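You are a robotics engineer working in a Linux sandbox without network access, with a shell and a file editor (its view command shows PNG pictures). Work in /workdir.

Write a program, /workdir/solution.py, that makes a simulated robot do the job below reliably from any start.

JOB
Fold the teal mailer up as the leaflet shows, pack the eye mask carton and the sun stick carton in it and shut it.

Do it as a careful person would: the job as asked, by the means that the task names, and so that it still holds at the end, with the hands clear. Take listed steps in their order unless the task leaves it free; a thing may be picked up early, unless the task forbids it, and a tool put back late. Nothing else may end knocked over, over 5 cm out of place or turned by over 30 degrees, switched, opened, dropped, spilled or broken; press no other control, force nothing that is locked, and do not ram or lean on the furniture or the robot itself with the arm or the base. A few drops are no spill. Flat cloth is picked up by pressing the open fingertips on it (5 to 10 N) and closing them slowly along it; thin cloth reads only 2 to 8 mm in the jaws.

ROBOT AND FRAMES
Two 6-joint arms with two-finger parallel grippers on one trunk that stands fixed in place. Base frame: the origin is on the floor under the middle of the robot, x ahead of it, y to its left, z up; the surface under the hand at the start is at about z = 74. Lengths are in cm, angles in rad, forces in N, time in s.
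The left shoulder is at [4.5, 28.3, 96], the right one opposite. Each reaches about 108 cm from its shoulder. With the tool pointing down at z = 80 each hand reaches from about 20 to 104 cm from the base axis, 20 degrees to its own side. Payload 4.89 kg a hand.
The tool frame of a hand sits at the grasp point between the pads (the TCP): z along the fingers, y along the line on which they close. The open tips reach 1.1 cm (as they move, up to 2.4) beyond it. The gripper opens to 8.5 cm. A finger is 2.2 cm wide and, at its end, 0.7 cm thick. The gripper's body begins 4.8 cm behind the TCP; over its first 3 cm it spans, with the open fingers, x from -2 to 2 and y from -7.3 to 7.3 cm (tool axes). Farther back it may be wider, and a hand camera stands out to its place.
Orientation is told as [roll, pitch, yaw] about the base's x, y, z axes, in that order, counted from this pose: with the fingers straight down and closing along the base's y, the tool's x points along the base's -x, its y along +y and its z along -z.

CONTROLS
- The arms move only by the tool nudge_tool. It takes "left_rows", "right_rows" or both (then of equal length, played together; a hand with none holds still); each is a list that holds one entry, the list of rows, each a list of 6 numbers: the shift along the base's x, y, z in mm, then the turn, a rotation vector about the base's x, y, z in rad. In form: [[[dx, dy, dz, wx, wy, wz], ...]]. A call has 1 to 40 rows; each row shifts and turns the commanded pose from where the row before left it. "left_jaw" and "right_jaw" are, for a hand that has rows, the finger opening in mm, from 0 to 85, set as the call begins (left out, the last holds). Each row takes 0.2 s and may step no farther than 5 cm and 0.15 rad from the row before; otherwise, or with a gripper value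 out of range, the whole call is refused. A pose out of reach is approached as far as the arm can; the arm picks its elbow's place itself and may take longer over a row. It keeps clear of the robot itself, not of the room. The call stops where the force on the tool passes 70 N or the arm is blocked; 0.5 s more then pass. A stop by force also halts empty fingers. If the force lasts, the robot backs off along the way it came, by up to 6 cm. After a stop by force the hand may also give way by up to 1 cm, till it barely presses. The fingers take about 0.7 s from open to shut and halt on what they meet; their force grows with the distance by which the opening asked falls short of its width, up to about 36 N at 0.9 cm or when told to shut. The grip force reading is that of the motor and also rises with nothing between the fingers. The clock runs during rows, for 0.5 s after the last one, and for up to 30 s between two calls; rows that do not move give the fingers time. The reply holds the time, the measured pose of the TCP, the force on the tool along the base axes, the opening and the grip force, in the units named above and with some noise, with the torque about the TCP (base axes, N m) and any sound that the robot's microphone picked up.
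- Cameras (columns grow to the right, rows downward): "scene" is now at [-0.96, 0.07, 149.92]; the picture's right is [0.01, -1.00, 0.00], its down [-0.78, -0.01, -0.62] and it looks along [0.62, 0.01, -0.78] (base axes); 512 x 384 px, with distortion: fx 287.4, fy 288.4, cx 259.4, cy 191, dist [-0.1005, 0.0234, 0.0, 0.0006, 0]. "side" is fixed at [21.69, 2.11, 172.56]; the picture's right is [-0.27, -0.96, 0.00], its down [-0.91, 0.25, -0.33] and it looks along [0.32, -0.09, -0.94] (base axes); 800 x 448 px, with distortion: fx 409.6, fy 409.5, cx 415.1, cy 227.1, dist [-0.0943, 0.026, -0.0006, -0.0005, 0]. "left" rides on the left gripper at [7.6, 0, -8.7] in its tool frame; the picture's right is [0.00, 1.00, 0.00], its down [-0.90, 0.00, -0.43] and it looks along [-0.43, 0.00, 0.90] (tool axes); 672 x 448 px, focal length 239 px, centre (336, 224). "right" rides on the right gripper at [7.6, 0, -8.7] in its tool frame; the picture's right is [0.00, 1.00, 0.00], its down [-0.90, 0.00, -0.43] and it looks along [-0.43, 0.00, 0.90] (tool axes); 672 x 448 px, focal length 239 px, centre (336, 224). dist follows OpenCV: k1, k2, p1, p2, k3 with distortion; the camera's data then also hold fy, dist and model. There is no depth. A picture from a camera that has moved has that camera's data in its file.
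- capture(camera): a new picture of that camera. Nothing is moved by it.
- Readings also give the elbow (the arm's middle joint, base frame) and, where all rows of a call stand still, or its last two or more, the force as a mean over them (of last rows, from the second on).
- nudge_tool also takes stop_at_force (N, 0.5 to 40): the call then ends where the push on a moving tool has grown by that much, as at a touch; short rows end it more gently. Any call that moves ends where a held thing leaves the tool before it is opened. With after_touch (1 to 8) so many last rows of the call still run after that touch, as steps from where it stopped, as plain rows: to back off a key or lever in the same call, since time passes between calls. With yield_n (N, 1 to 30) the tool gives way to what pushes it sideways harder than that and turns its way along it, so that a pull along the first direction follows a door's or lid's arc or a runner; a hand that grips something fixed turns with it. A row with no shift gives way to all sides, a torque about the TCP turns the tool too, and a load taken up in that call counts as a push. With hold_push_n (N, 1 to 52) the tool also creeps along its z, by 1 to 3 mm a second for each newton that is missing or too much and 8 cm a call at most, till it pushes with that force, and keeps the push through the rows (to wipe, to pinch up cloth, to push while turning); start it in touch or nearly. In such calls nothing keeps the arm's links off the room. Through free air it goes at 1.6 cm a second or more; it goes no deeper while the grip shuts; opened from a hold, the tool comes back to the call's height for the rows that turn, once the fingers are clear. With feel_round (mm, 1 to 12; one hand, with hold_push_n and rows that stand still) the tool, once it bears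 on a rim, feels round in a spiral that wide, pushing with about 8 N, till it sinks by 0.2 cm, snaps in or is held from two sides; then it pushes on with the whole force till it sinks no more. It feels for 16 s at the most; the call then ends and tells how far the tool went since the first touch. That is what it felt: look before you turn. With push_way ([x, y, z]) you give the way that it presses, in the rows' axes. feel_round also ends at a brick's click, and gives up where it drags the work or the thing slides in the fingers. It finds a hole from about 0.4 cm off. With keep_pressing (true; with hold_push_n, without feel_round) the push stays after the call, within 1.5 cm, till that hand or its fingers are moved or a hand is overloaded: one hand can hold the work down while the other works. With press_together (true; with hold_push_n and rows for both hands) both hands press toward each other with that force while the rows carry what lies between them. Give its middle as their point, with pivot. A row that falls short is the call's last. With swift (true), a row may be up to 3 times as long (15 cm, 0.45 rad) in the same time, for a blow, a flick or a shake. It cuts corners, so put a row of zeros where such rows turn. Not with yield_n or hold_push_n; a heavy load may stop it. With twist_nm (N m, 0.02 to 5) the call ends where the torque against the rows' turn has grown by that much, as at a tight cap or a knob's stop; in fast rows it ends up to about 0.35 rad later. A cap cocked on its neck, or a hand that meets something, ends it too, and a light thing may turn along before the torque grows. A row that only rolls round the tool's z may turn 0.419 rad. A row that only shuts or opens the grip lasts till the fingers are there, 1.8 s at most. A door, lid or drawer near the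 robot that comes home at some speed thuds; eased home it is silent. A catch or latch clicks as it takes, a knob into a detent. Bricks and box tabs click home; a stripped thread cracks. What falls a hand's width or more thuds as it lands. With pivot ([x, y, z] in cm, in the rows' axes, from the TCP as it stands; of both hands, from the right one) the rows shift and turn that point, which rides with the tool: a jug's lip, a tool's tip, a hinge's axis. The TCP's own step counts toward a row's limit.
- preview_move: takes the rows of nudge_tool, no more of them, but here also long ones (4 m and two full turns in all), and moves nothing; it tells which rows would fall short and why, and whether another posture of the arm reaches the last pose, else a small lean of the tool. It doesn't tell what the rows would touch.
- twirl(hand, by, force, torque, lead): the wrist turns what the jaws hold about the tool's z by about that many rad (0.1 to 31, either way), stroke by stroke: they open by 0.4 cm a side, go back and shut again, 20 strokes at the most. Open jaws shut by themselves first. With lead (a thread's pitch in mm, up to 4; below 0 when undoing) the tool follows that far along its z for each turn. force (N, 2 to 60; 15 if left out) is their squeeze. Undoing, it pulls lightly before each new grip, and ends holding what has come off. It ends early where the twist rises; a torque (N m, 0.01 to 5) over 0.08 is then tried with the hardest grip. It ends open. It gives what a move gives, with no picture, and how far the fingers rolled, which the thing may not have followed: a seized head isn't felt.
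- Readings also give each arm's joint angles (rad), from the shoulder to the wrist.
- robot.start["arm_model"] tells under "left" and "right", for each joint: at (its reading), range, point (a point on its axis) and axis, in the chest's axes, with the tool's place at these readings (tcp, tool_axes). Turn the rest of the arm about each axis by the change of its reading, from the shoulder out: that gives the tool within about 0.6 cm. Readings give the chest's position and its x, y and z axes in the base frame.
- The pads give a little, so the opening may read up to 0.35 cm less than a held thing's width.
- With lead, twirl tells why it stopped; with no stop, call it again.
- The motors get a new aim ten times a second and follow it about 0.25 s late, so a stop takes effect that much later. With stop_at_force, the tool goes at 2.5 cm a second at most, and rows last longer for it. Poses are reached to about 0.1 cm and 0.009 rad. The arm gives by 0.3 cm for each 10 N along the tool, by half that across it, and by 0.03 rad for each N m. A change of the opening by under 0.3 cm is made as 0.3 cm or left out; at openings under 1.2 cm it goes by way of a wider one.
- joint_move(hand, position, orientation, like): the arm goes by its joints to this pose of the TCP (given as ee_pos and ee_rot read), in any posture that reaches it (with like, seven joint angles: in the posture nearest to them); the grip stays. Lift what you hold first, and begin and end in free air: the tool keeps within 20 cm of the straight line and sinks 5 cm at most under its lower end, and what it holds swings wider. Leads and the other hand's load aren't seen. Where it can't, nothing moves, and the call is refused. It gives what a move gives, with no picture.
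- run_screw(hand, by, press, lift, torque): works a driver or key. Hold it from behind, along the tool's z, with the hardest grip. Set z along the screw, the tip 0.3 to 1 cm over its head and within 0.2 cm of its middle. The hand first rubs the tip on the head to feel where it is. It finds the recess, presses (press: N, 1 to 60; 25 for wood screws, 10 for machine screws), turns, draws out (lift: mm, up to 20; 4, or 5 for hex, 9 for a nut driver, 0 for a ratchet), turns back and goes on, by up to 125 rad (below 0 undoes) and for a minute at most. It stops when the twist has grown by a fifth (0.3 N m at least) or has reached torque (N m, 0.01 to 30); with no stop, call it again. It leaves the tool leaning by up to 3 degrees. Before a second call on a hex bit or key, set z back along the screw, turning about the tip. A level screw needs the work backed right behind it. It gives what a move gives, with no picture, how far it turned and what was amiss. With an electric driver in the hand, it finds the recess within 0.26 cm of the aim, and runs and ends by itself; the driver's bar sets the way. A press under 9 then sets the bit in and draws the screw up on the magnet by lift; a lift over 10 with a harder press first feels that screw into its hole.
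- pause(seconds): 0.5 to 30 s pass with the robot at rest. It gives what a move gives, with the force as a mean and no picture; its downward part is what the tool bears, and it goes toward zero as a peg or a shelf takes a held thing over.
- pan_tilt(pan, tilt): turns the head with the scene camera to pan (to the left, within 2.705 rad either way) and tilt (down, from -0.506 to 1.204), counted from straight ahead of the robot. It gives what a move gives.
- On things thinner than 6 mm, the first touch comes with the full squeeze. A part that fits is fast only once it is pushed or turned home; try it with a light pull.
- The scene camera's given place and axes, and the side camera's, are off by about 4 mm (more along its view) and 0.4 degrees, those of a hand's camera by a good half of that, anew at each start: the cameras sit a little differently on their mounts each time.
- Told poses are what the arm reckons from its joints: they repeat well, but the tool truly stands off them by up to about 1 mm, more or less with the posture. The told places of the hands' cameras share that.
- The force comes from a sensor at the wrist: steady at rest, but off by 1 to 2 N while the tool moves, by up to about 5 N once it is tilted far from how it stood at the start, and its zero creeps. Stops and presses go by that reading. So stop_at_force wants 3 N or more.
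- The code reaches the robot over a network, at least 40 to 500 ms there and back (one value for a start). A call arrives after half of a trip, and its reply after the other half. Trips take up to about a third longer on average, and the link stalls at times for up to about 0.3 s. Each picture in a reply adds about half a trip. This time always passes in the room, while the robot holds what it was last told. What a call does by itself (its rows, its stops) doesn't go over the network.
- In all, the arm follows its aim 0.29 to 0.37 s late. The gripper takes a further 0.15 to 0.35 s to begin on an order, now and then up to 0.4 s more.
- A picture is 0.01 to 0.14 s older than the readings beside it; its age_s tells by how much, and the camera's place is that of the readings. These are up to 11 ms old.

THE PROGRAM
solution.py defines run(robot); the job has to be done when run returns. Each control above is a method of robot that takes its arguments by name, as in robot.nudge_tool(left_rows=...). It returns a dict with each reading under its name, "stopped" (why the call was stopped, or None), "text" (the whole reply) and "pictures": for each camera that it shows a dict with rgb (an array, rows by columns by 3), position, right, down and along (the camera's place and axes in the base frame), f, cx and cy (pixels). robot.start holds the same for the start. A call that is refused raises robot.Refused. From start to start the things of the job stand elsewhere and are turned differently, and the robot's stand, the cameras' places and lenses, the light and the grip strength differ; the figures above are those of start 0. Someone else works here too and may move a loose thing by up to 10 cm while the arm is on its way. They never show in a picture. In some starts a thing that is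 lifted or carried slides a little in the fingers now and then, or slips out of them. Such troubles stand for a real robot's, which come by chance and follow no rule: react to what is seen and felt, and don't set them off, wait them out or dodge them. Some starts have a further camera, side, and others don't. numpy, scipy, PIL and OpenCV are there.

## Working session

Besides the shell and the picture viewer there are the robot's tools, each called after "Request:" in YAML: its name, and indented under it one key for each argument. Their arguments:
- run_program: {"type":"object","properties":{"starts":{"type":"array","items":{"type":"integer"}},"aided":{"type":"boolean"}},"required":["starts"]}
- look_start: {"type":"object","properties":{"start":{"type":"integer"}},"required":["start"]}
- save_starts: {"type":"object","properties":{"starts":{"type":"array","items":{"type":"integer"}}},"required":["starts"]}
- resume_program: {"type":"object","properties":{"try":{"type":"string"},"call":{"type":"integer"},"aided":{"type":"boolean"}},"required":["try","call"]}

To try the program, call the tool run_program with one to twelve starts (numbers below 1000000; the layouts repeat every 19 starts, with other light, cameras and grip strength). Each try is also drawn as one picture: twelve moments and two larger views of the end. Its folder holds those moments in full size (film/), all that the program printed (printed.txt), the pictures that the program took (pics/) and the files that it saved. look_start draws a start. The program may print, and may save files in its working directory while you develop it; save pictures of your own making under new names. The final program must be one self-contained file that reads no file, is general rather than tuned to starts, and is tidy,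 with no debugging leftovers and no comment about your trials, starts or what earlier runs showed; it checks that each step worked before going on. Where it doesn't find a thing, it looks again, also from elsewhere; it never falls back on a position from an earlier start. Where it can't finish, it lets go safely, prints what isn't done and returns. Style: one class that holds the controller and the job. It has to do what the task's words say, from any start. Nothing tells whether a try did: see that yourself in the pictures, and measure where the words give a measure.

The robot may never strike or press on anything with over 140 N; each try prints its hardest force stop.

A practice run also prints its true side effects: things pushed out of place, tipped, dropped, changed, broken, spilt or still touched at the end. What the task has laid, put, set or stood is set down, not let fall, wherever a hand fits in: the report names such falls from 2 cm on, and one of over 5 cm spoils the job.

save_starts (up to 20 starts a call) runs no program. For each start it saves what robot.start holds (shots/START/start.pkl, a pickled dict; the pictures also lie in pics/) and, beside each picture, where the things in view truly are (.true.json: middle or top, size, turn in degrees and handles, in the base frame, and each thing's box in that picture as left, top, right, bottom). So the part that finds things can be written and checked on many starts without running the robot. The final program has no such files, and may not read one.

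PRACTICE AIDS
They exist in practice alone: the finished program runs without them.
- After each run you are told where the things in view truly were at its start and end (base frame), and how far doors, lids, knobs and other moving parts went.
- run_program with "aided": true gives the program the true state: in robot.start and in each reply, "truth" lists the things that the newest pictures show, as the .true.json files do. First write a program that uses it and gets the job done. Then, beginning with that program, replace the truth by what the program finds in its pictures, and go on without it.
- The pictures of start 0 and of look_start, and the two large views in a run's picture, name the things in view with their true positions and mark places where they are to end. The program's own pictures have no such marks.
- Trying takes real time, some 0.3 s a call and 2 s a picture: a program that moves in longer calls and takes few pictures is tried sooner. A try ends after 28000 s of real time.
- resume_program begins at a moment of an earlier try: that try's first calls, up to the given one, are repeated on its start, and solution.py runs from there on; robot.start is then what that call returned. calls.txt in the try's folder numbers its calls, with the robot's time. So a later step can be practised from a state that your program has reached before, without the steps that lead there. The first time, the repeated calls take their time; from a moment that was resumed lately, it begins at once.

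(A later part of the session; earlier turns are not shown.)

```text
truly, at the end (base frame, cm): teal mailer middle [58.3, 0.0, 74.1], turned -91.0 degrees; eye mask carton middle [57.9, -0.1, 75.2], turned -91.0 degrees; teal mailer inside top [58.7, 0.0, 74.3], turned -91.0 degrees; sun stick carton middle [58.2, -0.1, 77.0], turned 90.0 degrees; teal mailer left wall top middle [58.4, 9.0, 80.0], turned to 94.0 degrees (shut 90.0, open 0.0); teal mailer right wall top middle [58.2, -9.0, 80.1], turned to 88.5 degrees (shut 90.0, open 0.0); teal mailer left lid wing middle [58.5, 7.9, 77.7], turned to 97.3 degrees (shut 90.0, open 0.0); teal mailer left outer wall middle [58.4, 9.3, 77.1], turned to 89.5 degrees (shut 90.0, open 0.0); teal mailer left back ear middle [61.1, 9.0, 76.9], turned to 89.4 degrees (shut 90.0, open 0.0); teal mailer left inner wall middle [58.3, 8.6, 77.1], turned to 85.3 degrees (shut 90.0, open 0.0); teal mailer left front ear middle [55.5, 9.0, 77.0], turned to 89.4 degrees (shut 90.0, open 0.0); teal mailer right back ear middle [60.9, -9.0, 76.9], turned to 89.4 degrees (shut 90.0, open 0.0); teal mailer right lid wing middle [58.3, -8.0, 77.7], turned to 96.4 degrees (shut 90.0, open 0.0); teal mailer right outer wall middle [58.2, -9.4, 77.1], turned to 89.5 degrees (shut 90.0, open 0.0); teal mailer right inner wall middle [58.2, -8.6, 77.2], turned to 90.8 degrees (shut 90.0, open 0.0); teal mailer lid middle [58.3, 0.0, 79.8], turned to 91.5 degrees (shut 90.0, open 0.0)
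truly, parts that move: teal mailer right lid wing turns from 90 (shut) to 0 (open) degrees: 0 at the start, 0 to 164.4 on the way, 96.4 at the end; teal mailer right back ear turns from 90 (shut) to 0 (open) degrees: 0 at the start, -8.2 to 148.4 on the way, 89.4 at the end; teal mailer right inner wall turns from 90 (shut) to 0 (open) degrees: -0 at the start, -0 to 106.9 on the way, 90.8 at the end; teal mailer right wall top turns from 90 (shut) to 0 (open) degrees: -0 at the start, -0 to 98.9 on the way, 88.5 at the end; teal mailer right outer wall turns from 90 (shut) to 0 (open) degrees: -0 at the start, -0 to 90.3 on the way, 89.5 at the end; teal mailer left front ear turns from 90 (shut) to 0 (open) degrees: -0 at the start, -7 to 147.6 on the way, 89.4 at the end; teal mailer lid turns from 90 (shut) to 0 (open) degrees: -0 at the start, -35.2 to 91.5 on the way, 91.5 at the end; teal mailer back wall turns from 90 (shut) to 0 (open) degrees: -0 at the start, -0.1 to 140.1 on the way, 91.3 at the end
The mailer is folded, packed and shut.

start 40: the program ran to its end; ended at 472 s after 214 calls; force stops 1, the hardest at 73 N; side effects: none; picture: runs/044_start40/film.png
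truly, at the start (base frame, cm): teal mailer middle [58.1, -1.4, 74.1], turned -44.0 degrees; eye mask carton middle [54.2, 27.3, 74.9], turned 145.0 degrees; teal mailer inside top [58.4, -1.1, 74.3], turned -44.0 degrees; sun stick carton middle [62.9, -26.6, 74.9], turned -151.0 degrees; teal mailer left lid wing middle [61.5, 17.0, 74.1], turned to 0.0 degrees (shut 90.0, open 0.0); teal mailer left back ear middle [55.5, 11.9, 74.1], turned to 0.0 degrees (shut 90.0, open 0.0); teal mailer left inner wall middle [44.6, 11.6, 74.1], turned to -0.0 degrees (shut 90.0, open 0.0); teal mailer left wall top middle [46.9, 9.4, 74.1], turned to -0.0 degrees (shut 90.0, open 0.0); teal mailer left outer wall middle [49.3, 7.1, 74.1], turned to -0.0 degrees (shut 90.0, open 0.0); teal mailer lid middle [68.9, 9.8, 74.1], turned to -0.0 degrees (shut 90.0, open 0.0); pink rugby ball middle [77.5, 37.0, 79.6], turned 93.0 degrees; teal mailer tuck flap middle [74.0, 15.1, 74.1], turned to -0.0 degrees (shut 90.0, open 0.0); teal mailer right inner wall middle [71.6, -14.4, 74.1], turned to -0.0 degrees (shut 90.0, open 0.0); teal mailer back wall middle [63.6, 4.3, 74.1], turned to -0.0 degrees (shut 90.0, open 0.0); teal mailer right front ear middle [60.8, -14.7, 74.1], turned to -0.0 degrees (shut 90.0, open 0.0); teal mailer right wall top middle [69.3, -12.2, 74.1], turned to -0.0 degrees (shut 90.0, open 0.0)
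truly, at the end (base frame, cm): teal mailer middle [53.7, -0.2, 74.1], turned -89.0 degrees; eye mask carton middle [53.3, -0.5, 75.2], turned 91.0 degrees; teal mailer inside top [54.1, -0.2, 74.3], turned -89.0 degrees; sun stick carton middle [62.9, -26.6, 74.9], turned -151.0 degrees; teal mailer tuck flap middle [62.3, -0.1, 90.8], turned to 49.0 degrees (shut 90.0, open 0.0); teal mailer right lid wing middle [59.2, -8.1, 85.2], turned to 97.2 degrees (shut 90.0, open 0.0); teal mailer left lid wing middle [58.9, 7.9, 85.2], turned to 95.4 degrees (shut 90.0, open 0.0); teal mailer lid middle [60.9, -0.1, 84.2], turned to -28.1 degrees (shut 90.0, open 0.0); teal mailer right wall top middle [53.9, -9.3, 80.1], turned to 87.8 degrees (shut 90.0, open 0.0); teal mailer left wall top middle [53.5, 8.8, 80.1], turned to 90.0 degrees (shut 90.0, open 0.0); teal mailer front wall middle [48.8, -0.3, 77.1], turned to 90.3 degrees (shut 90.0, open 0.0); teal mailer back wall middle [58.6, -0.1, 77.1], turned to 89.3 degrees (shut 90.0, open 0.0); teal mailer right inner wall middle [53.9, -8.9, 77.2], turned to 91.5 degrees (shut 90.0, open 0.0); teal mailer left inner wall middle [53.5, 8.4, 77.2], turned to 89.3 degrees (shut 90.0, open 0.0); teal mailer right outer wall middle [53.9, -9.6, 77.1], turned to 89.5 degrees (shut 90.0, open 0.0); teal mailer right front ear middle [51.1, -9.3, 76.9], turned to 89.4 degrees (shut 90.0, open 0.0)
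truly, parts that move: teal mailer left lid wing turns from 90 (shut) to 0 (open) degrees: 0 at the start, 0 to 164.7 on the way, 95.4 at the end; teal mailer left back ear turns from 90 (shut) to 0 (open) degrees: 0 at the start, -8.2 to 148.6 on the way, 89.4 at the end; teal mailer left inner wall turns from 90 (shut) to 0 (open) degrees: -0 at the start, -0.2 to 107.9 on the way, 89.3 at the end; teal mailer left wall top turns from 90 (shut) to 0 (open) degrees: -0 at the start, -0.8 to 98.9 on the way, 90 at the end; teal mailer left outer wall turns from 90 (shut) to 0 (open) degrees: -0 at the start, -0.1 to 90.4 on the way, 89.5 at the end; teal mailer lid turns from 90 (shut) to 0 (open) degrees: -0 at the start, -35.5 to 10.7 on the way, -28.1 at the end; teal mailer tuck flap turns from 90 (shut) to 0 (open) degrees: -0 at the start, -0 to 59.6 on the way, 49 at the end; teal mailer right inner wall turns from 90 (shut) to 0 (open) degrees: -0 at the start, -0 to 108.2 on the way, 91.5 at the end
Stopped: stopped in row 3 (left hand): the force on the tool passed its limit at 73 N (the readings are from after the stop); the commanded pose is now the measured one. Not done: pack the eye mask ca

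start 47: the program ran to its end; ended at 551 s after 236 calls; force stops 0; side effects: none; picture: runs/044_start47/film.png
truly, at the start (base frame, cm): teal mailer middle [72.7, -9.8, 74.1], turned -108.0 degrees; eye mask carton middle [73.1, 42.1, 74.9], turned 43.0 degrees; teal mailer inside top [73.0, -9.9, 74.3], turned -108.0 degrees; sun stick carton middle [81.5, -34.3, 74.9], turned 25.0 degrees; teal mailer right inner wall middle [66.9, -27.7, 74.1], turned to -0.0 degrees (shut 90.0, open 0.0); teal mailer right wall top middle [67.9, -24.7, 74.1], turned to -0.0 degrees (shut 90.0, open 0.0); teal mailer right outer wall middle [68.9, -21.5, 74.1], turned to -0.0 degrees (shut 90.0, open 0.0); teal mailer right front ear middle [61.9, -18.0, 74.1], turned to -0.0 degrees (shut 90.0, open 0.0); teal mailer right back ear middle [76.6, -22.8, 74.1], turned to 0.0 degrees (shut 90.0, open 0.0); teal mailer left inner wall middle [78.4, 8.1, 74.1], turned to -0.0 degrees (shut 90.0, open 0.0); pink rugby ball middle [92.7, 37.2, 79.6], turned 92.0 degrees; teal mailer right lid wing middle [84.3, -24.4, 74.1], turned to 0.0 degrees (shut 90.0, open 0.0); teal mailer left front ear middle [68.7, 3.1, 74.1], turned to -0.0 degrees (shut 90.0, open 0.0); teal mailer left wall top middle [77.4, 5.0, 74.1], turned to -0.0 degrees (shut 90.0, open 0.0); teal mailer left outer wall middle [76.4, 1.9, 74.1], turned to -0.0 degrees (shut 90.0, open 0.0); teal mailer front wall middle [65.2, -7.4, 74.1], turned to 0.0 degrees (shut 90.0, open 0.0)
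truly, at the end (base frame, cm): teal mailer middle [65.7, -0.2, 74.1], turned -90.0 degrees; eye mask carton middle [65.5, 0.1, 75.2], turned 90.0 degrees; teal mailer inside top [66.1, -0.2, 74.3], turned -90.0 degrees; sun stick carton middle [65.6, -0.3, 77.0], turned 89.0 degrees; teal mailer left wall top middle [65.7, 8.8, 80.1], turned to 86.7 degrees (shut 90.0, open 0.0); teal mailer right wall top middle [65.6, -9.2, 80.1], turned to 84.1 degrees (shut 90.0, open 0.0); teal mailer left lid wing middle [65.9, 7.8, 77.7], turned to 96.0 degrees (shut 90.0, open 0.0); teal mailer left outer wall middle [65.7, 9.2, 77.1], turned to 89.5 degrees (shut 90.0, open 0.0); teal mailer left back ear middle [68.4, 8.8, 76.9], turned to 89.4 degrees (shut 90.0, open 0.0); teal mailer left inner wall middle [65.7, 8.4, 77.2], turned to 92.6 degrees (shut 90.0, open 0.0); teal mailer right back ear middle [68.3, -9.2, 76.9], turned to 89.4 degrees (shut 90.0, open 0.0); teal mailer left front ear middle [62.9, 8.8, 77.0], turned to 89.4 degrees (shut 90.0, open 0.0); teal mailer right lid wing middle [65.8, -8.1, 77.7], turned to 98.8 degrees (shut 90.0, open 0.0); teal mailer right outer wall middle [65.6, -9.5, 77.1], turned to 89.6 degrees (shut 90.0, open 0.0); teal mailer right inner wall middle [65.6, -8.8, 77.3], turned to 95.2 degrees (shut 90.0, open 0.0); teal mailer lid middle [65.7, -0.2, 79.8], turned to 91.5 degrees (shut 90.0, open 0.0)
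truly, parts that move: teal mailer right inner wall turns from 90 (shut) to 0 (open) degrees: -0 at the start, -0 to 106.9 on the way, 95.2 at the end; teal mailer right wall top turns from 90 (shut) to 0 (open) degrees: -0 at the start, -0 to 99.1 on the way, 84.1 at the end; teal mailer right outer wall turns from 90 (shut) to 0 (open) degrees: -0 at the start, -0 to 90.3 on the way, 89.6 at the end; teal mailer right front ear turns from 90 (shut) to 0 (open) degrees: -0 at the start, -5.6 to 147.9 on the way, 89.4 at the end; teal mailer right back ear turns from 90 (shut) to 0 (open) degrees: 0 at the start, -8 to 147.8 on the way, 89.4 at the end; teal mailer left inner wall turns from 90 (shut) to 0 (open) degrees: -0 at the start, -0.2 to 108.4 on the way, 92.6 at the end; teal mailer right lid wing turns from 90 (shut) to 0 (open) degrees: 0 at the start, 0 to 167.1 on the way, 98.8 at the end; teal mailer left front ear turns from 90 (shut) to 0 (open) degrees: -0 at the start, -5.6 to 147.7 on the way, 89.4 at the end
The mailer is folded, packed and shut.

start 50: the program ran to its end; ended at 329 s after 161 calls; force stops 0; side effects: none; picture: runs/044_start50/film.png
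truly, at the start (base frame, cm): teal mailer middle [71.8, -4.5, 74.1], turned 169.0 degrees; eye mask carton middle [63.0, 34.2, 74.9], turned 137.0 degrees; teal mailer inside top [71.7, -4.9, 74.3], turned 169.0 degrees; sun stick carton middle [81.1, -37.5, 74.9], turned -47.0 degrees; teal mailer tuck flap middle [67.6, -27.0, 74.1], turned to -0.0 degrees (shut 90.0, open 0.0); teal mailer lid middle [68.9, -19.8, 74.1], turned to -0.0 degrees (shut 90.0, open 0.0); teal mailer left lid wing middle [79.1, -21.7, 74.1], turned to 0.0 degrees (shut 90.0, open 0.0); teal mailer right front ear middle [62.3, 5.1, 74.1], turned to -0.0 degrees (shut 90.0, open 0.0); teal mailer right lid wing middle [58.8, -17.9, 74.1], turned to 0.0 degrees (shut 90.0, open 0.0); teal mailer right inner wall middle [53.4, -1.0, 74.1], turned to -0.0 degrees (shut 90.0, open 0.0); teal mailer right wall top middle [56.5, -1.6, 74.1], turned to -0.0 degrees (shut 90.0, open 0.0); teal mailer back wall middle [70.4, -12.2, 74.1], turned to -0.0 degrees (shut 90.0, open 0.0); teal mailer right outer wall middle [59.7, -2.2, 74.1], turned to -0.0 degrees (shut 90.0, open 0.0); teal mailer left back ear middle [81.3, -14.1, 74.1], turned to 0.0 degrees (shut 90.0, open 0.0); teal mailer front wall middle [73.3, 3.2, 74.1], turned to 0.0 degrees (shut 90.0, open 0.0); teal mailer right back ear middle [59.5, -10.0, 74.1], turned to 0.0 degrees (shut 90.0, open 0.0)
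truly, at the end (base frame, cm): teal mailer middle [53.3, 1.0, 74.1], turned -98.0 degrees; eye mask carton middle [63.0, 34.2, 74.9], turned 137.0 degrees; teal mailer inside top [53.7, 0.9, 74.3], turned -98.0 degrees; sun stick carton middle [81.1, -37.5, 74.9], turned -47.0 degrees; teal mailer tuck flap middle [62.4, -0.3, 91.6], turned to 1.0 degrees (shut 90.0, open 0.0); teal mailer right lid wing middle [59.2, -10.3, 84.5], turned to -1.5 degrees (shut 90.0, open 0.0); teal mailer left lid wing middle [62.1, 10.2, 84.5], turned to 0.0 degrees (shut 90.0, open 0.0); teal mailer lid middle [60.6, -0.1, 84.5], turned to -1.3 degrees (shut 90.0, open 0.0); teal mailer right inner wall middle [51.4, -13.0, 79.9], turned to 5.8 degrees (shut 90.0, open 0.0); teal mailer left front ear middle [51.2, 10.5, 77.3], turned to 85.0 degrees (shut 90.0, open 0.0); teal mailer right back ear middle [55.5, -8.6, 77.4], turned to 85.6 degrees (shut 90.0, open 0.0); teal mailer left back ear middle [58.1, 9.7, 77.4], turned to 82.8 degrees (shut 90.0, open 0.0); teal mailer right front ear middle [48.7, -7.6, 77.3], turned to 85.2 degrees (shut 90.0, open 0.0); teal mailer right wall top middle [51.3, -13.6, 76.7], turned to 74.0 degrees (shut 90.0, open 0.0); teal mailer front wall middle [47.9, 1.8, 77.0], turned to 77.6 degrees (shut 90.0, open 0.0); teal mailer back wall middle [58.8, 0.2, 77.0], turned to 77.2 degrees (shut 90.0, open 0.0)
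truly, parts that move: teal mailer tuck flap turns from 90 (shut) to 0 (open) degrees: -0 at the start, -0 to 1.7 on the way, 1 at the end; teal mailer lid turns from 90 (shut) to 0 (open) degrees: -0 at the start, -1.3 to 10.7 on the way, -1.3 at the end; teal mailer left lid wing turns from 90 (shut) to 0 (open) degrees: 0 at the start, 0 to 0 on the way, 0 at the end; teal mailer right front ear turns from 90 (shut) to 0 (open) degrees: -0 at the start, -6.2 to 147.6 on the way, 85.2 at the end; teal mailer right lid wing turns from 90 (shut) to 0 (open) degrees: 0 at the start, -1.5 to 1.5 on the way, -1.5 at the end; teal mailer right inner wall turns from 90 (shut) to 0 (open) degrees: -0 at the start, -35.1 to 87.4 on the way, 5.8 at the end; teal mailer right wall top turns from 90 (shut) to 0 (open) degrees: -0 at the start, -0 to 130.2 on the way, 74 at the end; teal mailer back wall turns from 90 (shut) to 0 (open) degrees: -0 at the start, -0 to 138.9 on the way, 77.2 at the end
Stopped: the right wall did not click home. Not done: roll the side walls in; fold the wings and the tuck flap; pack the eye mask carton; pack the sun stick carton; shut the lid

start 51: the program ran to its end; ended at 556 s after 246 calls; force stops 0; side effects: none; picture: runs/044_start51/film.png
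truly, at the start (base frame, cm): teal mailer middle [51.2, -19.4, 74.1], turned -92.0 degrees; eye mask carton middle [49.0, 17.3, 74.9], turned -15.0 degrees; teal mailer inside top [51.6, -19.4, 74.3], turned -92.0 degrees; sun stick carton middle [57.0, -57.5, 74.9], turned -48.0 degrees; teal mailer right inner wall middle [50.7, -38.2, 74.1], turned to -0.0 degrees (shut 90.0, open 0.0); teal mailer right wall top middle [50.8, -35.0, 74.1], turned to -0.0 degrees (shut 90.0, open 0.0); teal mailer left inner wall middle [51.7, -0.6, 74.1], turned to -0.0 degrees (shut 90.0, open 0.0); teal mailer right back ear middle [58.6, -30.7, 74.1], turned to 0.0 degrees (shut 90.0, open 0.0); teal mailer left wall top middle [51.6, -3.8, 74.1], turned to -0.0 degrees (shut 90.0, open 0.0); teal mailer right outer wall middle [50.9, -31.7, 74.1], turned to -0.0 degrees (shut 90.0, open 0.0); teal mailer left outer wall middle [51.5, -7.1, 74.1], turned to -0.0 degrees (shut 90.0, open 0.0); teal mailer left back ear middle [59.2, -8.5, 74.1], turned to 0.0 degrees (shut 90.0, open 0.0); teal mailer right lid wing middle [66.5, -30.2, 74.1], turned to 0.0 degrees (shut 90.0, open 0.0); teal mailer left lid wing middle [67.0, -9.5, 74.1], turned to 0.0 degrees (shut 90.0, open 0.0); teal mailer left front ear middle [43.8, -8.1, 74.1], turned to -0.0 degrees (shut 90.0, open 0.0); teal mailer right front ear middle [43.2, -30.3, 74.1], turned to -0.0 degrees (shut 90.0, open 0.0)
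truly, at the end (base frame, cm): teal mailer middle [48.3, -0.1, 74.1], turned -91.0 degrees; eye mask carton middle [47.9, -0.7, 75.2], turned -92.0 degrees; teal mailer inside top [48.7, -0.1, 74.3], turned -91.0 degrees; sun stick carton middle [48.2, 0.8, 77.0], turned -91.0 degrees; teal mailer left wall top middle [48.5, 8.9, 80.1], turned to 89.6 degrees (shut 90.0, open 0.0); teal mailer right wall top middle [48.1, -9.1, 80.1], turned to 89.5 degrees (shut 90.0, open 0.0); teal mailer left lid wing middle [48.6, 7.9, 77.7], turned to 96.6 degrees (shut 90.0, open 0.0); teal mailer left outer wall middle [48.5, 9.3, 77.1], turned to 89.5 degrees (shut 90.0, open 0.0); teal mailer left back ear middle [51.2, 8.9, 76.9], turned to 89.4 degrees (shut 90.0, open 0.0); teal mailer left inner wall middle [48.5, 8.6, 77.2], turned to 89.7 degrees (shut 90.0, open 0.0); teal mailer right back ear middle [50.9, -9.1, 76.9], turned to 89.4 degrees (shut 90.0, open 0.0); teal mailer right lid wing middle [48.3, -8.0, 77.7], turned to 96.4 degrees (shut 90.0, open 0.0); teal mailer left front ear middle [45.7, 9.0, 77.0], turned to 89.4 degrees (shut 90.0, open 0.0); teal mailer right outer wall middle [48.1, -9.4, 77.1], turned to 89.5 degrees (shut 90.0, open 0.0); teal mailer right inner wall middle [48.2, -8.7, 77.2], turned to 89.8 degrees (shut 90.0, open 0.0); teal mailer lid middle [48.4, -0.1, 79.8], turned to 91.5 degrees (shut 90.0, open 0.0)
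truly, parts that move: teal mailer right inner wall turns from 90 (shut) to 0 (open) degrees: -0 at the start, -0 to 108.6 on the way, 89.8 at the end; teal mailer right wall top turns from 90 (shut) to 0 (open) degrees: -0 at the start, -0 to 99 on the way, 89.5 at the end; teal mailer left inner wall turns from 90 (shut) to 0 (open) degrees: -0 at the start, -0.3 to 108.7 on the way, 89.7 at the end; teal mailer right back ear turns from 90 (shut) to 0 (open) degrees: 0 at the start, -8.9 to 148.5 on the way, 89.4 at the end; teal mailer left wall top turns from 90 (shut) to 0 (open) degrees: -0 at the start, -0.8 to 99 on the way, 89.6 at the end; teal mailer right outer wall turns from 90 (shut) to 0 (open) degrees: -0 at the start, -0 to 90.4 on the way, 89.5 at the end; teal mailer left outer wall turns from 90 (shut) to 0 (open) degrees: -0 at the start, -0.1 to 90.4 on the way, 89.5 at the end; teal mailer left back ear turns from 90 (shut) to 0 (open) degrees: 0 at the start, -8.9 to 144.6 on the way, 89.4 at the end
The mailer is folded, packed and shut.

start 52: the program ran to its end; ended at 517 s after 236 calls; force stops 0; side effects: none; picture: runs/044_start52/film.png
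truly, at the start (base frame, cm): teal mailer middle [59.4, 0.8, 74.1], turned -94.0 degrees; eye mask carton middle [55.9, 38.1, 74.9], turned 100.0 degrees; teal mailer inside top [59.8, 0.8, 74.3], turned -94.0 degrees; sun stick carton middle [51.2, -26.7, 74.9], turned -87.0 degrees; teal mailer right inner wall middle [58.0, -17.9, 74.1], turned to -0.0 degrees (shut 90.0, open 0.0); teal mailer right wall top middle [58.2, -14.7, 74.1], turned to -0.0 degrees (shut 90.0, open 0.0); teal mailer left inner wall middle [60.8, 19.5, 74.1], turned to -0.0 degrees (shut 90.0, open 0.0); teal mailer right back ear middle [66.2, -10.9, 74.1], turned to 0.0 degrees (shut 90.0, open 0.0); teal mailer left wall top middle [60.5, 16.3, 74.1], turned to -0.0 degrees (shut 90.0, open 0.0); pink rugby ball middle [77.5, 42.0, 79.6], turned 93.0 degrees; teal mailer right outer wall middle [58.4, -11.5, 74.1], turned to -0.0 degrees (shut 90.0, open 0.0); teal mailer right lid wing middle [74.1, -10.7, 74.1], turned to 0.0 degrees (shut 90.0, open 0.0); teal mailer left outer wall middle [60.3, 13.1, 74.1], turned to -0.0 degrees (shut 90.0, open 0.0); teal mailer left back ear middle [67.9, 11.3, 74.1], turned to 0.0 degrees (shut 90.0, open 0.0); teal mailer left front ear middle [52.5, 12.5, 74.1], turned to -0.0 degrees (shut 90.0, open 0.0); teal mailer right front ear middle [50.8, -9.7, 74.1], turned to -0.0 degrees (shut 90.0, open 0.0)
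truly, at the end (base frame, cm): teal mailer middle [53.0, -0.2, 74.1], turned -91.0 degrees; eye mask carton middle [52.7, -0.4, 75.2], turned 87.0 degrees; teal mailer inside top [53.4, -0.3, 74.3], turned -91.0 degrees; sun stick carton middle [53.1, 0.1, 77.0], turned -91.0 degrees; teal mailer left wall top middle [53.2, 8.8, 80.0], turned to 94.9 degrees (shut 90.0, open 0.0); teal mailer right wall top middle [52.9, -9.3, 80.1], turned to 85.2 degrees (shut 90.0, open 0.0); teal mailer left lid wing middle [53.3, 7.7, 77.7], turned to 96.3 degrees (shut 90.0, open 0.0); teal mailer left outer wall middle [53.2, 9.1, 77.1], turned to 89.6 degrees (shut 90.0, open 0.0); teal mailer left back ear middle [55.9, 8.7, 76.9], turned to 89.4 degrees (shut 90.0, open 0.0); teal mailer left inner wall middle [53.2, 8.4, 77.1], turned to 84.4 degrees (shut 90.0, open 0.0); teal mailer right back ear middle [55.6, -9.3, 76.9], turned to 89.4 degrees (shut 90.0, open 0.0); teal mailer right lid wing middle [53.0, -8.1, 77.7], turned to 98.5 degrees (shut 90.0, open 0.0); teal mailer left front ear middle [50.4, 8.8, 77.0], turned to 89.4 degrees (shut 90.0, open 0.0); teal mailer right outer wall middle [52.9, -9.6, 77.1], turned to 89.5 degrees (shut 90.0, open 0.0); teal mailer right inner wall middle [52.9, -8.9, 77.2], turned to 94.0 degrees (shut 90.0, open 0.0); teal mailer lid middle [53.1, -0.2, 79.8], turned to 91.5 degrees (shut 90.0, open 0.0)
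truly, parts that move: teal mailer right inner wall turns from 90 (shut) to 0 (open) degrees: -0 at the start, -0 to 108.9 on the way, 94 at the end; teal mailer right wall top turns from 90 (shut) to 0 (open) degrees: -0 at the start, -0 to 94.8 on the way, 85.2 at the end; teal mailer left inner wall turns from 90 (shut) to 0 (open) degrees: -0 at the start, -0 to 107.9 on the way, 84.4 at the end; teal mailer right back ear turns from 90 (shut) to 0 (open) degrees: 0 at the start, -8.2 to 146 on the way, 89.4 at the end; teal mailer left wall top turns from 90 (shut) to 0 (open) degrees: -0 at the start, -0.8 to 99 on the way, 94.9 at the end; teal mailer right outer wall turns from 90 (shut) to 0 (open) degrees: -0 at the start, -0 to 90.4 on the way, 89.5 at the end; teal mailer right lid wing turns from 90 (shut) to 0 (open) degrees: 0 at the start, 0 to 166.6 on the way, 98.5 at the end; teal mailer left outer wall turns from 90 (shut) to 0 (open) degrees: -0 at the start, -0 to 90.4 on the way, 89.6 at the end
The mailer is folded, packed and shut.

start 54: the program ran to its end; ended at 534 s after 247 calls; force stops 0; side effects: none; picture: runs/044_start54/film.png
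truly, at the start (base frame, cm): teal mailer middle [72.7, -27.8, 74.1], turned -26.0 degrees; eye mask carton middle [71.6, 14.6, 74.9], turned 73.0 degrees; teal mailer inside top [72.9, -27.4, 74.3], turned -26.0 degrees; sun stick carton middle [64.9, -45.6, 74.9], turned 39.0 degrees; teal mailer left front ear middle [59.3, -29.8, 74.1], turned to -0.0 degrees (shut 90.0, open 0.0); teal mailer front wall middle [69.3, -34.8, 74.1], turned to 0.0 degrees (shut 90.0, open 0.0); teal mailer left lid wing middle [70.2, -9.3, 74.1], turned to 0.0 degrees (shut 90.0, open 0.0); teal mailer left outer wall middle [61.7, -22.4, 74.1], turned to -0.0 degrees (shut 90.0, open 0.0); teal mailer left wall top middle [58.7, -20.9, 74.1], turned to -0.0 degrees (shut 90.0, open 0.0); teal mailer left inner wall middle [55.8, -19.5, 74.1], turned to -0.0 degrees (shut 90.0, open 0.0); teal mailer right front ear middle [79.3, -39.6, 74.1], turned to -0.0 degrees (shut 90.0, open 0.0); teal mailer left back ear middle [66.1, -16.0, 74.1], turned to 0.0 degrees (shut 90.0, open 0.0); teal mailer tuck flap middle [82.8, -7.3, 74.1], turned to -0.0 degrees (shut 90.0, open 0.0); teal mailer lid middle [79.5, -13.8, 74.1], turned to -0.0 degrees (shut 90.0, open 0.0); teal mailer right outer wall middle [83.8, -33.2, 74.1], turned to -0.0 degrees (shut 90.0, open 0.0); pink rugby ball middle [87.5, 27.0, 79.6], turned 93.0 degrees
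truly, at the end (base frame, cm): teal mailer middle [62.1, 0.1, 74.1], turned -92.0 degrees; eye mask carton middle [61.7, -0.1, 75.2], turned 88.0 degrees; sun stick carton middle [62.0, 0.1, 77.0], turned 88.0 degrees; teal mailer left wall top middle [62.4, 9.1, 80.1], turned to 88.3 degrees (shut 90.0, open 0.0); teal mailer right wall top middle [61.7, -8.9, 80.1], turned to 86.2 degrees (shut 90.0, open 0.0); teal mailer left lid wing middle [62.5, 8.0, 77.7], turned to 96.7 degrees (shut 90.0, open 0.0); teal mailer left outer wall middle [62.4, 9.4, 77.1], turned to 89.5 degrees (shut 90.0, open 0.0); teal mailer left back ear middle [65.1, 9.0, 76.9], turned to 89.4 degrees (shut 90.0, open 0.0); teal mailer left inner wall middle [62.4, 8.7, 77.2], turned to 91.0 degrees (shut 90.0, open 0.0); teal mailer right back ear middle [64.4, -9.0, 76.9], turned to 89.4 degrees (shut 90.0, open 0.0); teal mailer right lid wing middle [61.9, -7.9, 77.7], turned to 96.5 degrees (shut 90.0, open 0.0); teal mailer left front ear middle [59.6, 9.2, 77.0], turned to 89.4 degrees (shut 90.0, open 0.0); teal mailer right outer wall middle [61.7, -9.3, 77.1], turned to 89.5 degrees (shut 90.0, open 0.0); teal mailer right inner wall middle [61.7, -8.6, 77.2], turned to 93.1 degrees (shut 90.0, open 0.0); teal mailer lid middle [62.1, 0.1, 79.8], turned to 91.5 degrees (shut 90.0, open 0.0); teal mailer right front ear middle [58.9, -8.8, 77.0], turned to 89.4 degrees (shut 90.0, open 0.0)
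truly, parts that move: teal mailer left front ear turns from 90 (shut) to 0 (open) degrees: -0 at the start, -7.7 to 148.6 on the way, 89.4 at the end; teal mailer front wall turns from 90 (shut) to 0 (open) degrees: 0 at the start, 0 to 138.5 on the way, 89.1 at the end; teal mailer left lid wing turns from 90 (shut) to 0 (open) degrees: 0 at the start, 0 to 163.5 on the way, 96.7 at the end; teal mailer left outer wall turns from 90 (shut) to 0 (open) degrees: -0 at the start, -0 to 90.4 on the way, 89.5 at the end; teal mailer left wall top turns from 90 (shut) to 0 (open) degrees: -0 at the start, -0.8 to 99.1 on the way, 88.3 at the end; teal mailer left inner wall turns from 90 (shut) to 0 (open) degrees: -0 at the start, -0.2 to 108.7 on the way, 91 at the end; teal mailer right front ear turns from 90 (shut) to 0 (open) degrees: -0 at the start, -7.7 to 148.2 on the way, 89.4 at the end; teal mailer left back ear turns from 90 (shut) to 0 (open) degrees: 0 at the start, -6.9 to 148.1 on the way, 89.4 at the end
The mailer is folded, packed and shut.
```

```bash
cd /workdir; for s in 27; do cut -c1-220 runs/044_start$s/log.txt; tail -n 32 runs/044_start$s/trace.txt | cut -c1-200; done
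```

```text
[4 t4] edge True 43.22 -0.14
[4 t4] locate 1 mis 0.00 (63.8 -6.4 74.00 -196.1) err 0.30 -0.19 -0.1 
[10 t17] offset eye mask carton 0.0 [0.54 0.04 1.92]
[10 t17] picked eye mask carton -1 [52.74 22.05 23.67] w 5.15
   call 11 STOP stopped in row 5 (left hand): the held thing left the tool; the commanded pose is now the measured one
[21 t33] offset eye mask carton 0.0 [ 0.63 -0.04  1.92]
[21 t33] picked eye mask carton -1 [52.78 25.89 14.27] w 5.15
[26 t40] aside eye mask carton [ 52.81  31.3  179.06]
[29 t44] locate 1 mis 0.00 (63.7 -6.4 74.00 -196.0) err 0.24 -0.21 0.0 
[34 t54] stroke True [  63.8    -6.39   74.   -196.08] -> [  61.84   -5.27   74.   -175.25]
[38 t58] locate 1 mis 0.00 (62.2 -5.4 74.00 -175.8) err 0.33 -0.12 0.2 
[41 t64] locate 1 mis 0.03 (61.9 -5.5 74.00 -175.8) err 0.01 -0.25 0.2 
[46 t80] stroke True [  62.23   -5.42   74.   -175.81] -> [ 51.72   0.    74.   -89.86]
[50 t83] locate 1 mis 0.00 (52.1 -0.1 74.02 -90.5) err 0.20 -0.15 0.5 
[53 t87] locate 1 mis 0.01 (52.1 -0.1 74.02 -90.6) err 0.21 -0.06 0.4 
[58 t97] stroke True [ 52.1   -0.15  74.02 -90.51] -> [ 44.72  -0.15  74.02 -89.86]
[62 t101] calibrate True [-0.08  0.2   0.  ] [-0.23 -0.16  0.  ] pose [ 44.77  -0.12  74.02 -89.86] [ 0.07 -0.12  0.02  0.14]
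[62 t101] edge True 42.88 -0.10
[62 t101] == 0 put the blank at the table's edge Fmax 6 6
   call 70 STOP stopped in row 1 (left hand): the held thing left the tool; the commanded pose is now the measured one
[75 t131] locate 1 mis 0.06 (44.7 -0.1 74.02 -89.7) err 0.04 -0.07 0.3 B=32/33 lid=2/1
[75 t131] == 1 raise the back wall Fmax 12 4
   call 88 STOP stopped in row 1 (left hand): the force on the tool passed its limit at 70 N (the readings are from after the 
[88 t181] == 2 crease the front and back walls Fmax 31 10
Stopped: stopped in row 1 (left hand): the force on the tool passed its limit at 70 N (the readings are from after the stop); the commanded pose is now the measured one. Not done: crease the front and back walls; fold th
56 t92 L655 l(-14.3 6.3 0.0)F(-2 2 3)w0.0 r(14.3 6.2 -0.0)F(2 2 3)w0.0 | box -0.1 -0.2 -0 t0 
57 t95 L656 l(-14.2 -1.4 0.0)F(-0 2 3)w0.0 r(14.3 -1.0 -0.0)F(-0 2 2)w0.0 | box 0.0 -7.4 1 t0 
58 t97 L659 l(-15.1 6.9 3.0)F(0 -1 -0)w0.0 r(15.0 7.0 3.0)F(-0 -1 -1)w0.0 | box -0.1 -0.0 -0 t0 
59 t100 L448 l(-17.1 3.4 27.5)F(-0 -0 -0)w0.0 r(17.0 7.4 27.6)F(0 -0 -1)w0.0 | box -0.1 -0.1 -0 t0 
60 t101 L265 | box -0.1 -0.1 -0 t0 
63 t107 L716 l(-0.8 -0.8 1.5)F(0 -0 -0)w6.6 r(12.0 23.9 4.8)F(0 -2 1)w0.0 | box -0.1 -0.1 -0 t0 
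64 t110 L718 l(-0.8 -0.8 0.2)F(-1 -5 11)w6.8 r(11.0 23.3 2.8)F(1 -3 2)w0.0 | box -0.1 -0.2 -0 t19 
65 t112 L719 l(-0.8 -0.8 0.2)F(-0 -5 10)w6.8 r(6.0 21.3 4.8)F(1 -2 1)w0.0 | box -0.1 -0.2 -0 t19 
66 t114 L720 l(-0.8 -0.5 -0.1)F(-0 0 10)w6.9 | box -0.1 -0.1 -0 t1 B=16 lid=11
67 t117 L721 l(-0.8 -0.6 -0.1)F(-0 0 10)w6.9 r(5.5 10.4 14.9)F(1 -1 0)w0.0 | box -0.1 -0.1 -0 t0 B=67 tuck=2
68 t121 L722 l(-0.8 -0.6 -0.1)F(-0 0 11)w6.8 | box -0.1 -0.1 -0 t0 
69 t124 L723 l(-0.8 -0.6 -0.1)F(-1 -0 11)w6.8 r(15.2 22.4 6.4)F(1 -2 1)w0.0 | box -0.1 -0.1 -0 t0 B=33 lid=1
70 t125 L724 l(-0.8 -0.7 2.9)F(-0 -0 -0)w6.6 | box -0.1 -0.1 -0 t0  STOP
71 t126 L724 l(-0.8 -0.8 3.0)F(-0 -0 -1)w6.6 r(15.3 22.5 6.5)F(0 -2 0)w0.0 | box -0.1 -0.1 -0 t0 
72 t130 L448 l(-17.0 3.5 27.6)F(-0 1 0)w0.0 r(17.0 7.4 27.6)F(1 -0 -0)w0.0 | box -0.1 -0.1 -0 t0 
73 t131 L265 | box -0.1 -0.1 -0 t0 
76 t137 L733 l(-2.4 2.2 1.9)F(-0 -0 0)w0.0 r(2.5 -12.7 3.0)F(1 -0 -1)w0.0 | box -0.1 -0.0 -0 t0 
77 t138 L735 l(-2.4 2.2 0.3)F(-2 -8 30)w0.0 r(2.5 -11.8 -1.3)F(-0 -0 0)w0.0 | box 0.0 -0.0 -0 t0 
78 t142 L736 l(-2.4 2.5 0.3)F(-2 0 27)w0.0 r(2.5 -1.6 3.2)F(1 -9 2)w0.0 | box 0.0 0.4 1 t0 F=138 LFe=-5 RFe=-5
79 t149 L737 l(-2.4 2.5 0.3)F(-2 1 27)w0.0 r(2.5 -1.5 3.1)F(1 -8 1)w0.0 | box 0.0 0.4 1 t0 LFe=-7 RFe=-7
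80 t152 L738 l(-2.4 2.5 0.3)F(-2 1 27)w0.0 r(8.1 -10.1 9.0)F(0 -1 -1)w0.0 | box 0.0 0.4 1 t0 F=81 LFe=-1 RFe=-1
81 t154 L739 l(-2.5 2.2 8.2)F(-0 -1 0)w0.0 | box 0.0 1.2 1 t32 
82 t160 L752 l(-16.4 1.5 1.4)F(0 0 0)w4.6 r(15.3 22.4 6.6)F(2 -2 1)w0.0 | box -0.1 0.3 1 t0 F=78 B=30
83 t162 L754 l(-16.4 1.6 0.3)F(0 -1 22)w4.8 r(15.3 22.5 6.6)F(2 -3 1)w0.0 | box -0.1 0.3 1 t0 
84 t164 L755 l(-16.4 1.6 0.3)F(1 -1 22)w4.8 r(6.0 20.6 5.7)F(1 -1 1)w0.0 | box -0.1 0.3 1 t0 
85 t169 L756 l(-16.4 1.6 0.3)F(0 -2 22)w4.8 r(-1.1 1.5 4.0)F(4 2 9)w0.0 | box -0.1 0.2 1 t0 B=139 lid=4 LBe=-4 RBe=-4
86 t176 L758 l(-16.4 1.6 0.3)F(-0 -1 22)w4.8 r(-1.1 1.3 3.9)F(3 2 6)w0.0 | box -0.1 0.2 1 t0 B=140 LBe=-9 RBe=-9
87 t180 L759 l(-16.4 1.6 0.3)F(-1 -1 22)w4.8 r(16.9 11.4 16.7)F(1 -2 2)w0.0 | box -0.1 0.2 1 t0 B=81 lid=1 LBe=-1 RBe=-1
88 t181 L760 l(-16.5 1.6 0.4)F(-2 -1 4)w4.6 | box -0.8 -3.2 -9 t0 B=79 STOP
89 t183 L1045 l(-16.4 1.6 0.3)F(-0 -0 0)w5.7 | box -0.8 -3.2 -9 t0 
90 t186 L1047 l(-19.1 1.7 29.7)F(0 -0 -0)w5.7 | box -0.8 -3.2 -9 t0 
91 t188 L1047 r(22.4 14.0 30.4)F(1 -2 1)w0.0 | box -0.8 -3.2 -9 t0 
```

```bash
cd /workdir && tail -n 12 runs/044_start40/log.txt | cut -c1-220; tail -n 16 runs/044_start40/trace.txt | cut -c1-200; echo; grep -h offset runs/044_start*/log.txt | cut -c1-120
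```

```text
[152 t326] == 5 roll the side walls in Fmax 17 13
   call 160 STOP stopped in row 4 (left hand): the held thing left the tool; the commanded pose is now the measured one
[189 t427] locate 1 mis 0.05 (53.3 -0.2 74.03 -90.0) err 0.23 -0.06 0.0 lid=-35/-28 Lw=104/95 Rw=106/97
[189 t427] == 6 fold the wings and the tuck flap Fmax 6 6
[195 t436] offset eye mask carton 0.25 [ 0.3  -0.1   2.03]
[195 t436] picked eye mask carton -1 [ 54.38  27.13 144.68] w 5.16
[197 t442] offset eye mask carton 0.5 [ 0.27 -0.06  2.13]
[204 t454] locate 1 mis 0.06 (53.7 -0.2 74.03 -89.5) err 0.31 -0.14 -0.5 lid=-35/-28
[204 t454] packed eye mask carton False [53.  -0.4 75.2]
   call 211 STOP stopped in row 3 (left hand): the force on the tool passed its limit at 73 N (the readings are from after the 
[211 t466] == 7 pack the eye mask carton Fmax 5 1
Stopped: stopped in row 3 (left hand): the force on the tool passed its limit at 73 N (the readings are from after the stop); the commanded pose is now the measured one. Not done: pack the eye mask carton; pack the sun s
192 t433 L501 l(-27.2 1.1 1.2)F(-1 -1 0)w8.5 | box -0.1 -0.2 -0 t0 
193 t434 L503 l(-27.3 1.1 0.5)F(-0 -1 0)w8.5 | box -0.1 -0.2 -0 t0 
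194 t436 L504 l(-27.3 1.1 0.5)F(-0 -1 1)w5.2 | box -0.1 -0.2 -0 t0 
196 t442 L976 l(0.0 -0.3 7.7)F(-1 -1 -1)w5.2 | box -0.1 -0.2 -0 t0 
198 t445 L979 l(0.5 -0.3 1.9)F(-0 -1 1)w5.2 | box -0.1 -0.2 -0 t1 
199 t447 L981 l(0.5 -0.3 1.8)F(-1 -1 1)w5.5 | box -0.1 0.1 1 t0 
200 t449 L982 l(-17.0 -3.3 7.7)F(-0 -1 -0)w5.5 | box -0.1 0.1 1 t0 
201 t453 L448 l(-17.0 3.5 27.7)F(-1 -1 -0)w0.0 r(16.9 7.6 27.6)F(0 -0 -1)w0.0 | box -0.1 0.1 1 t0 
202 t454 L265 | box -0.1 0.1 1 t0 
205 t457 L444 l(-24.2 4.5 41.7)F(-1 -1 0)w0.0 r(23.8 4.1 41.7)F(1 -1 -0)w0.0 | box -0.1 -0.3 1 t0 
206 t458 L265 | box -0.1 -0.3 1 t0 
209 t464 L492 l(0.1 -0.6 6.4)F(-1 -1 0)w8.5 | box -0.1 -0.3 1 t0 
211 t466 L501 l(0.5 -1.3 4.1)F(-1 -0 5)w8.6 | box -0.0 -0.0 1 t0 F=91 STOP
212 t467 L1045 l(0.5 -1.2 4.2)F(-1 -0 3)w8.6 | box -0.0 -0.0 1 t0 
213 t470 L1047 l(0.2 -0.9 29.7)F(-1 -1 -1)w8.5 | box -0.0 -0.0 1 t0 
214 t472 L1047 r(23.8 4.2 29.6)F(0 0 0)w0.0 | box -0.0 -0.0 1 t0 

[22 t34] offset eye mask carton 0.0 [ 0.32 -0.06  1.99]
[216 t448] offset eye mask carton 0.25 [ 0.58 -0.    1.99]
[218 t455] offset eye mask carton 0.75 [0.59 0.04 2.  ]
[231 t473] offset sun stick carton 0.75 [0.66 0.01 2.27]
[233 t479] offset sun stick carton 0.25 [0.63 0.06 2.24]
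[10 t15] offset sun stick carton 0.25 [0.01 0.04 2.34]
[205 t439] offset eye mask carton 0.25 [0.33 0.01 1.93]
[207 t446] offset eye mask carton 0.75 [0.39 0.1  1.89]
[220 t467] offset sun stick carton 0.5 [0.57 0.03 2.3 ]
[222 t474] offset sun stick carton 1.0 [ 0.57 -0.15  2.35]
[10 t17] offset eye mask carton 0.0 [0.54 0.04 1.92]
[21 t33] offset eye mask carton 0.0 [ 0.63 -0.04  1.92]
[10 t18] offset eye mask carton 0.5 [0.31 0.03 1.98]
[204 t475] offset eye mask carton 0.25 [0.3  0.02 2.  ]
[206 t482] offset eye mask carton 0.5 [ 0.34 -0.    2.03]
[219 t506] offset sun stick carton 0.25 [0.11 0.05 2.17]
[221 t512] offset sun stick carton 0.25 [0.2  0.03 2.13]
[195 t436] offset eye mask carton 0.0 [ 0.48 -0.    1.97]
[197 t444] offset eye mask carton 0.5 [ 0.41 -0.01  1.93]
[210 t464] offset sun stick carton 0.25 [ 0.56 -0.04  2.23]
[212 t472] offset sun stick carton 0.5 [ 0.5  -0.02  2.25]
[194 t455] offset eye mask carton 0.0 [0.34 0.04 1.95]
[196 t460] offset eye mask carton 0.5 [ 0.37 -0.01  1.9 ]
[209 t482] offset sun stick carton 0.5 [ 0.36 -0.05  2.21]
[211 t489] offset sun stick carton 0.25 [ 0.39 -0.    2.19]
[195 t436] offset eye mask carton 0.25 [ 0.3  -0.1   2.03]
[197 t442] offset eye mask carton 0.5 [ 0.27 -0.06  2.13]
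[194 t457] offset eye mask carton 0.0 [ 0.42 -0.05  1.93]
[196 t463] offset eye mask carton 0.25 [0.56 0.01 1.93]
[209 t485] offset sun stick carton 0.5 [0.72 0.05 2.25]
[211 t492] offset sun stick carton 0.5 [0.78 0.01 2.29]
[10 t17] offset eye mask carton 0.25 [0.51 0.03 1.91]
[204 t461] offset eye mask carton 0.25 [ 0.52 -0.06  2.04]
[206 t468] offset eye mask carton 1.25 [ 0.53 -0.04  2.05]
[219 t492] offset sun stick carton 0.5 [-0.19  0.    2.29]
[221 t499] offset sun stick carton 0.75 [-0.03  0.06  2.71]
[10 t16] offset sun stick carton 0.5 [0.01 0.02 2.33]
[194 t429] offset eye mask carton 0.5 [0.52 0.05 1.94]
[196 t434] offset eye mask carton 0.75 [0.55 0.02 1.94]
[209 t454] offset sun stick carton 0.5 [ 0.27 -0.04  2.26]
[211 t461] offset sun stick carton 0.75 [ 0.33 -0.01  2.23]
[10 t18] offset eye mask carton 0.5 [0.31 0.05 2.03]
[205 t447] offset eye mask carton 0.0 [ 0.4  -0.03  1.96]
[207 t454] offset eye mask carton 0.5 [0.39 0.05 2.  ]
[220 t474] offset sun stick carton 0.5 [ 0.42 -0.01  2.25]
[222 t480] offset sun stick carton 0.5 [0.44 0.02 2.25]
```

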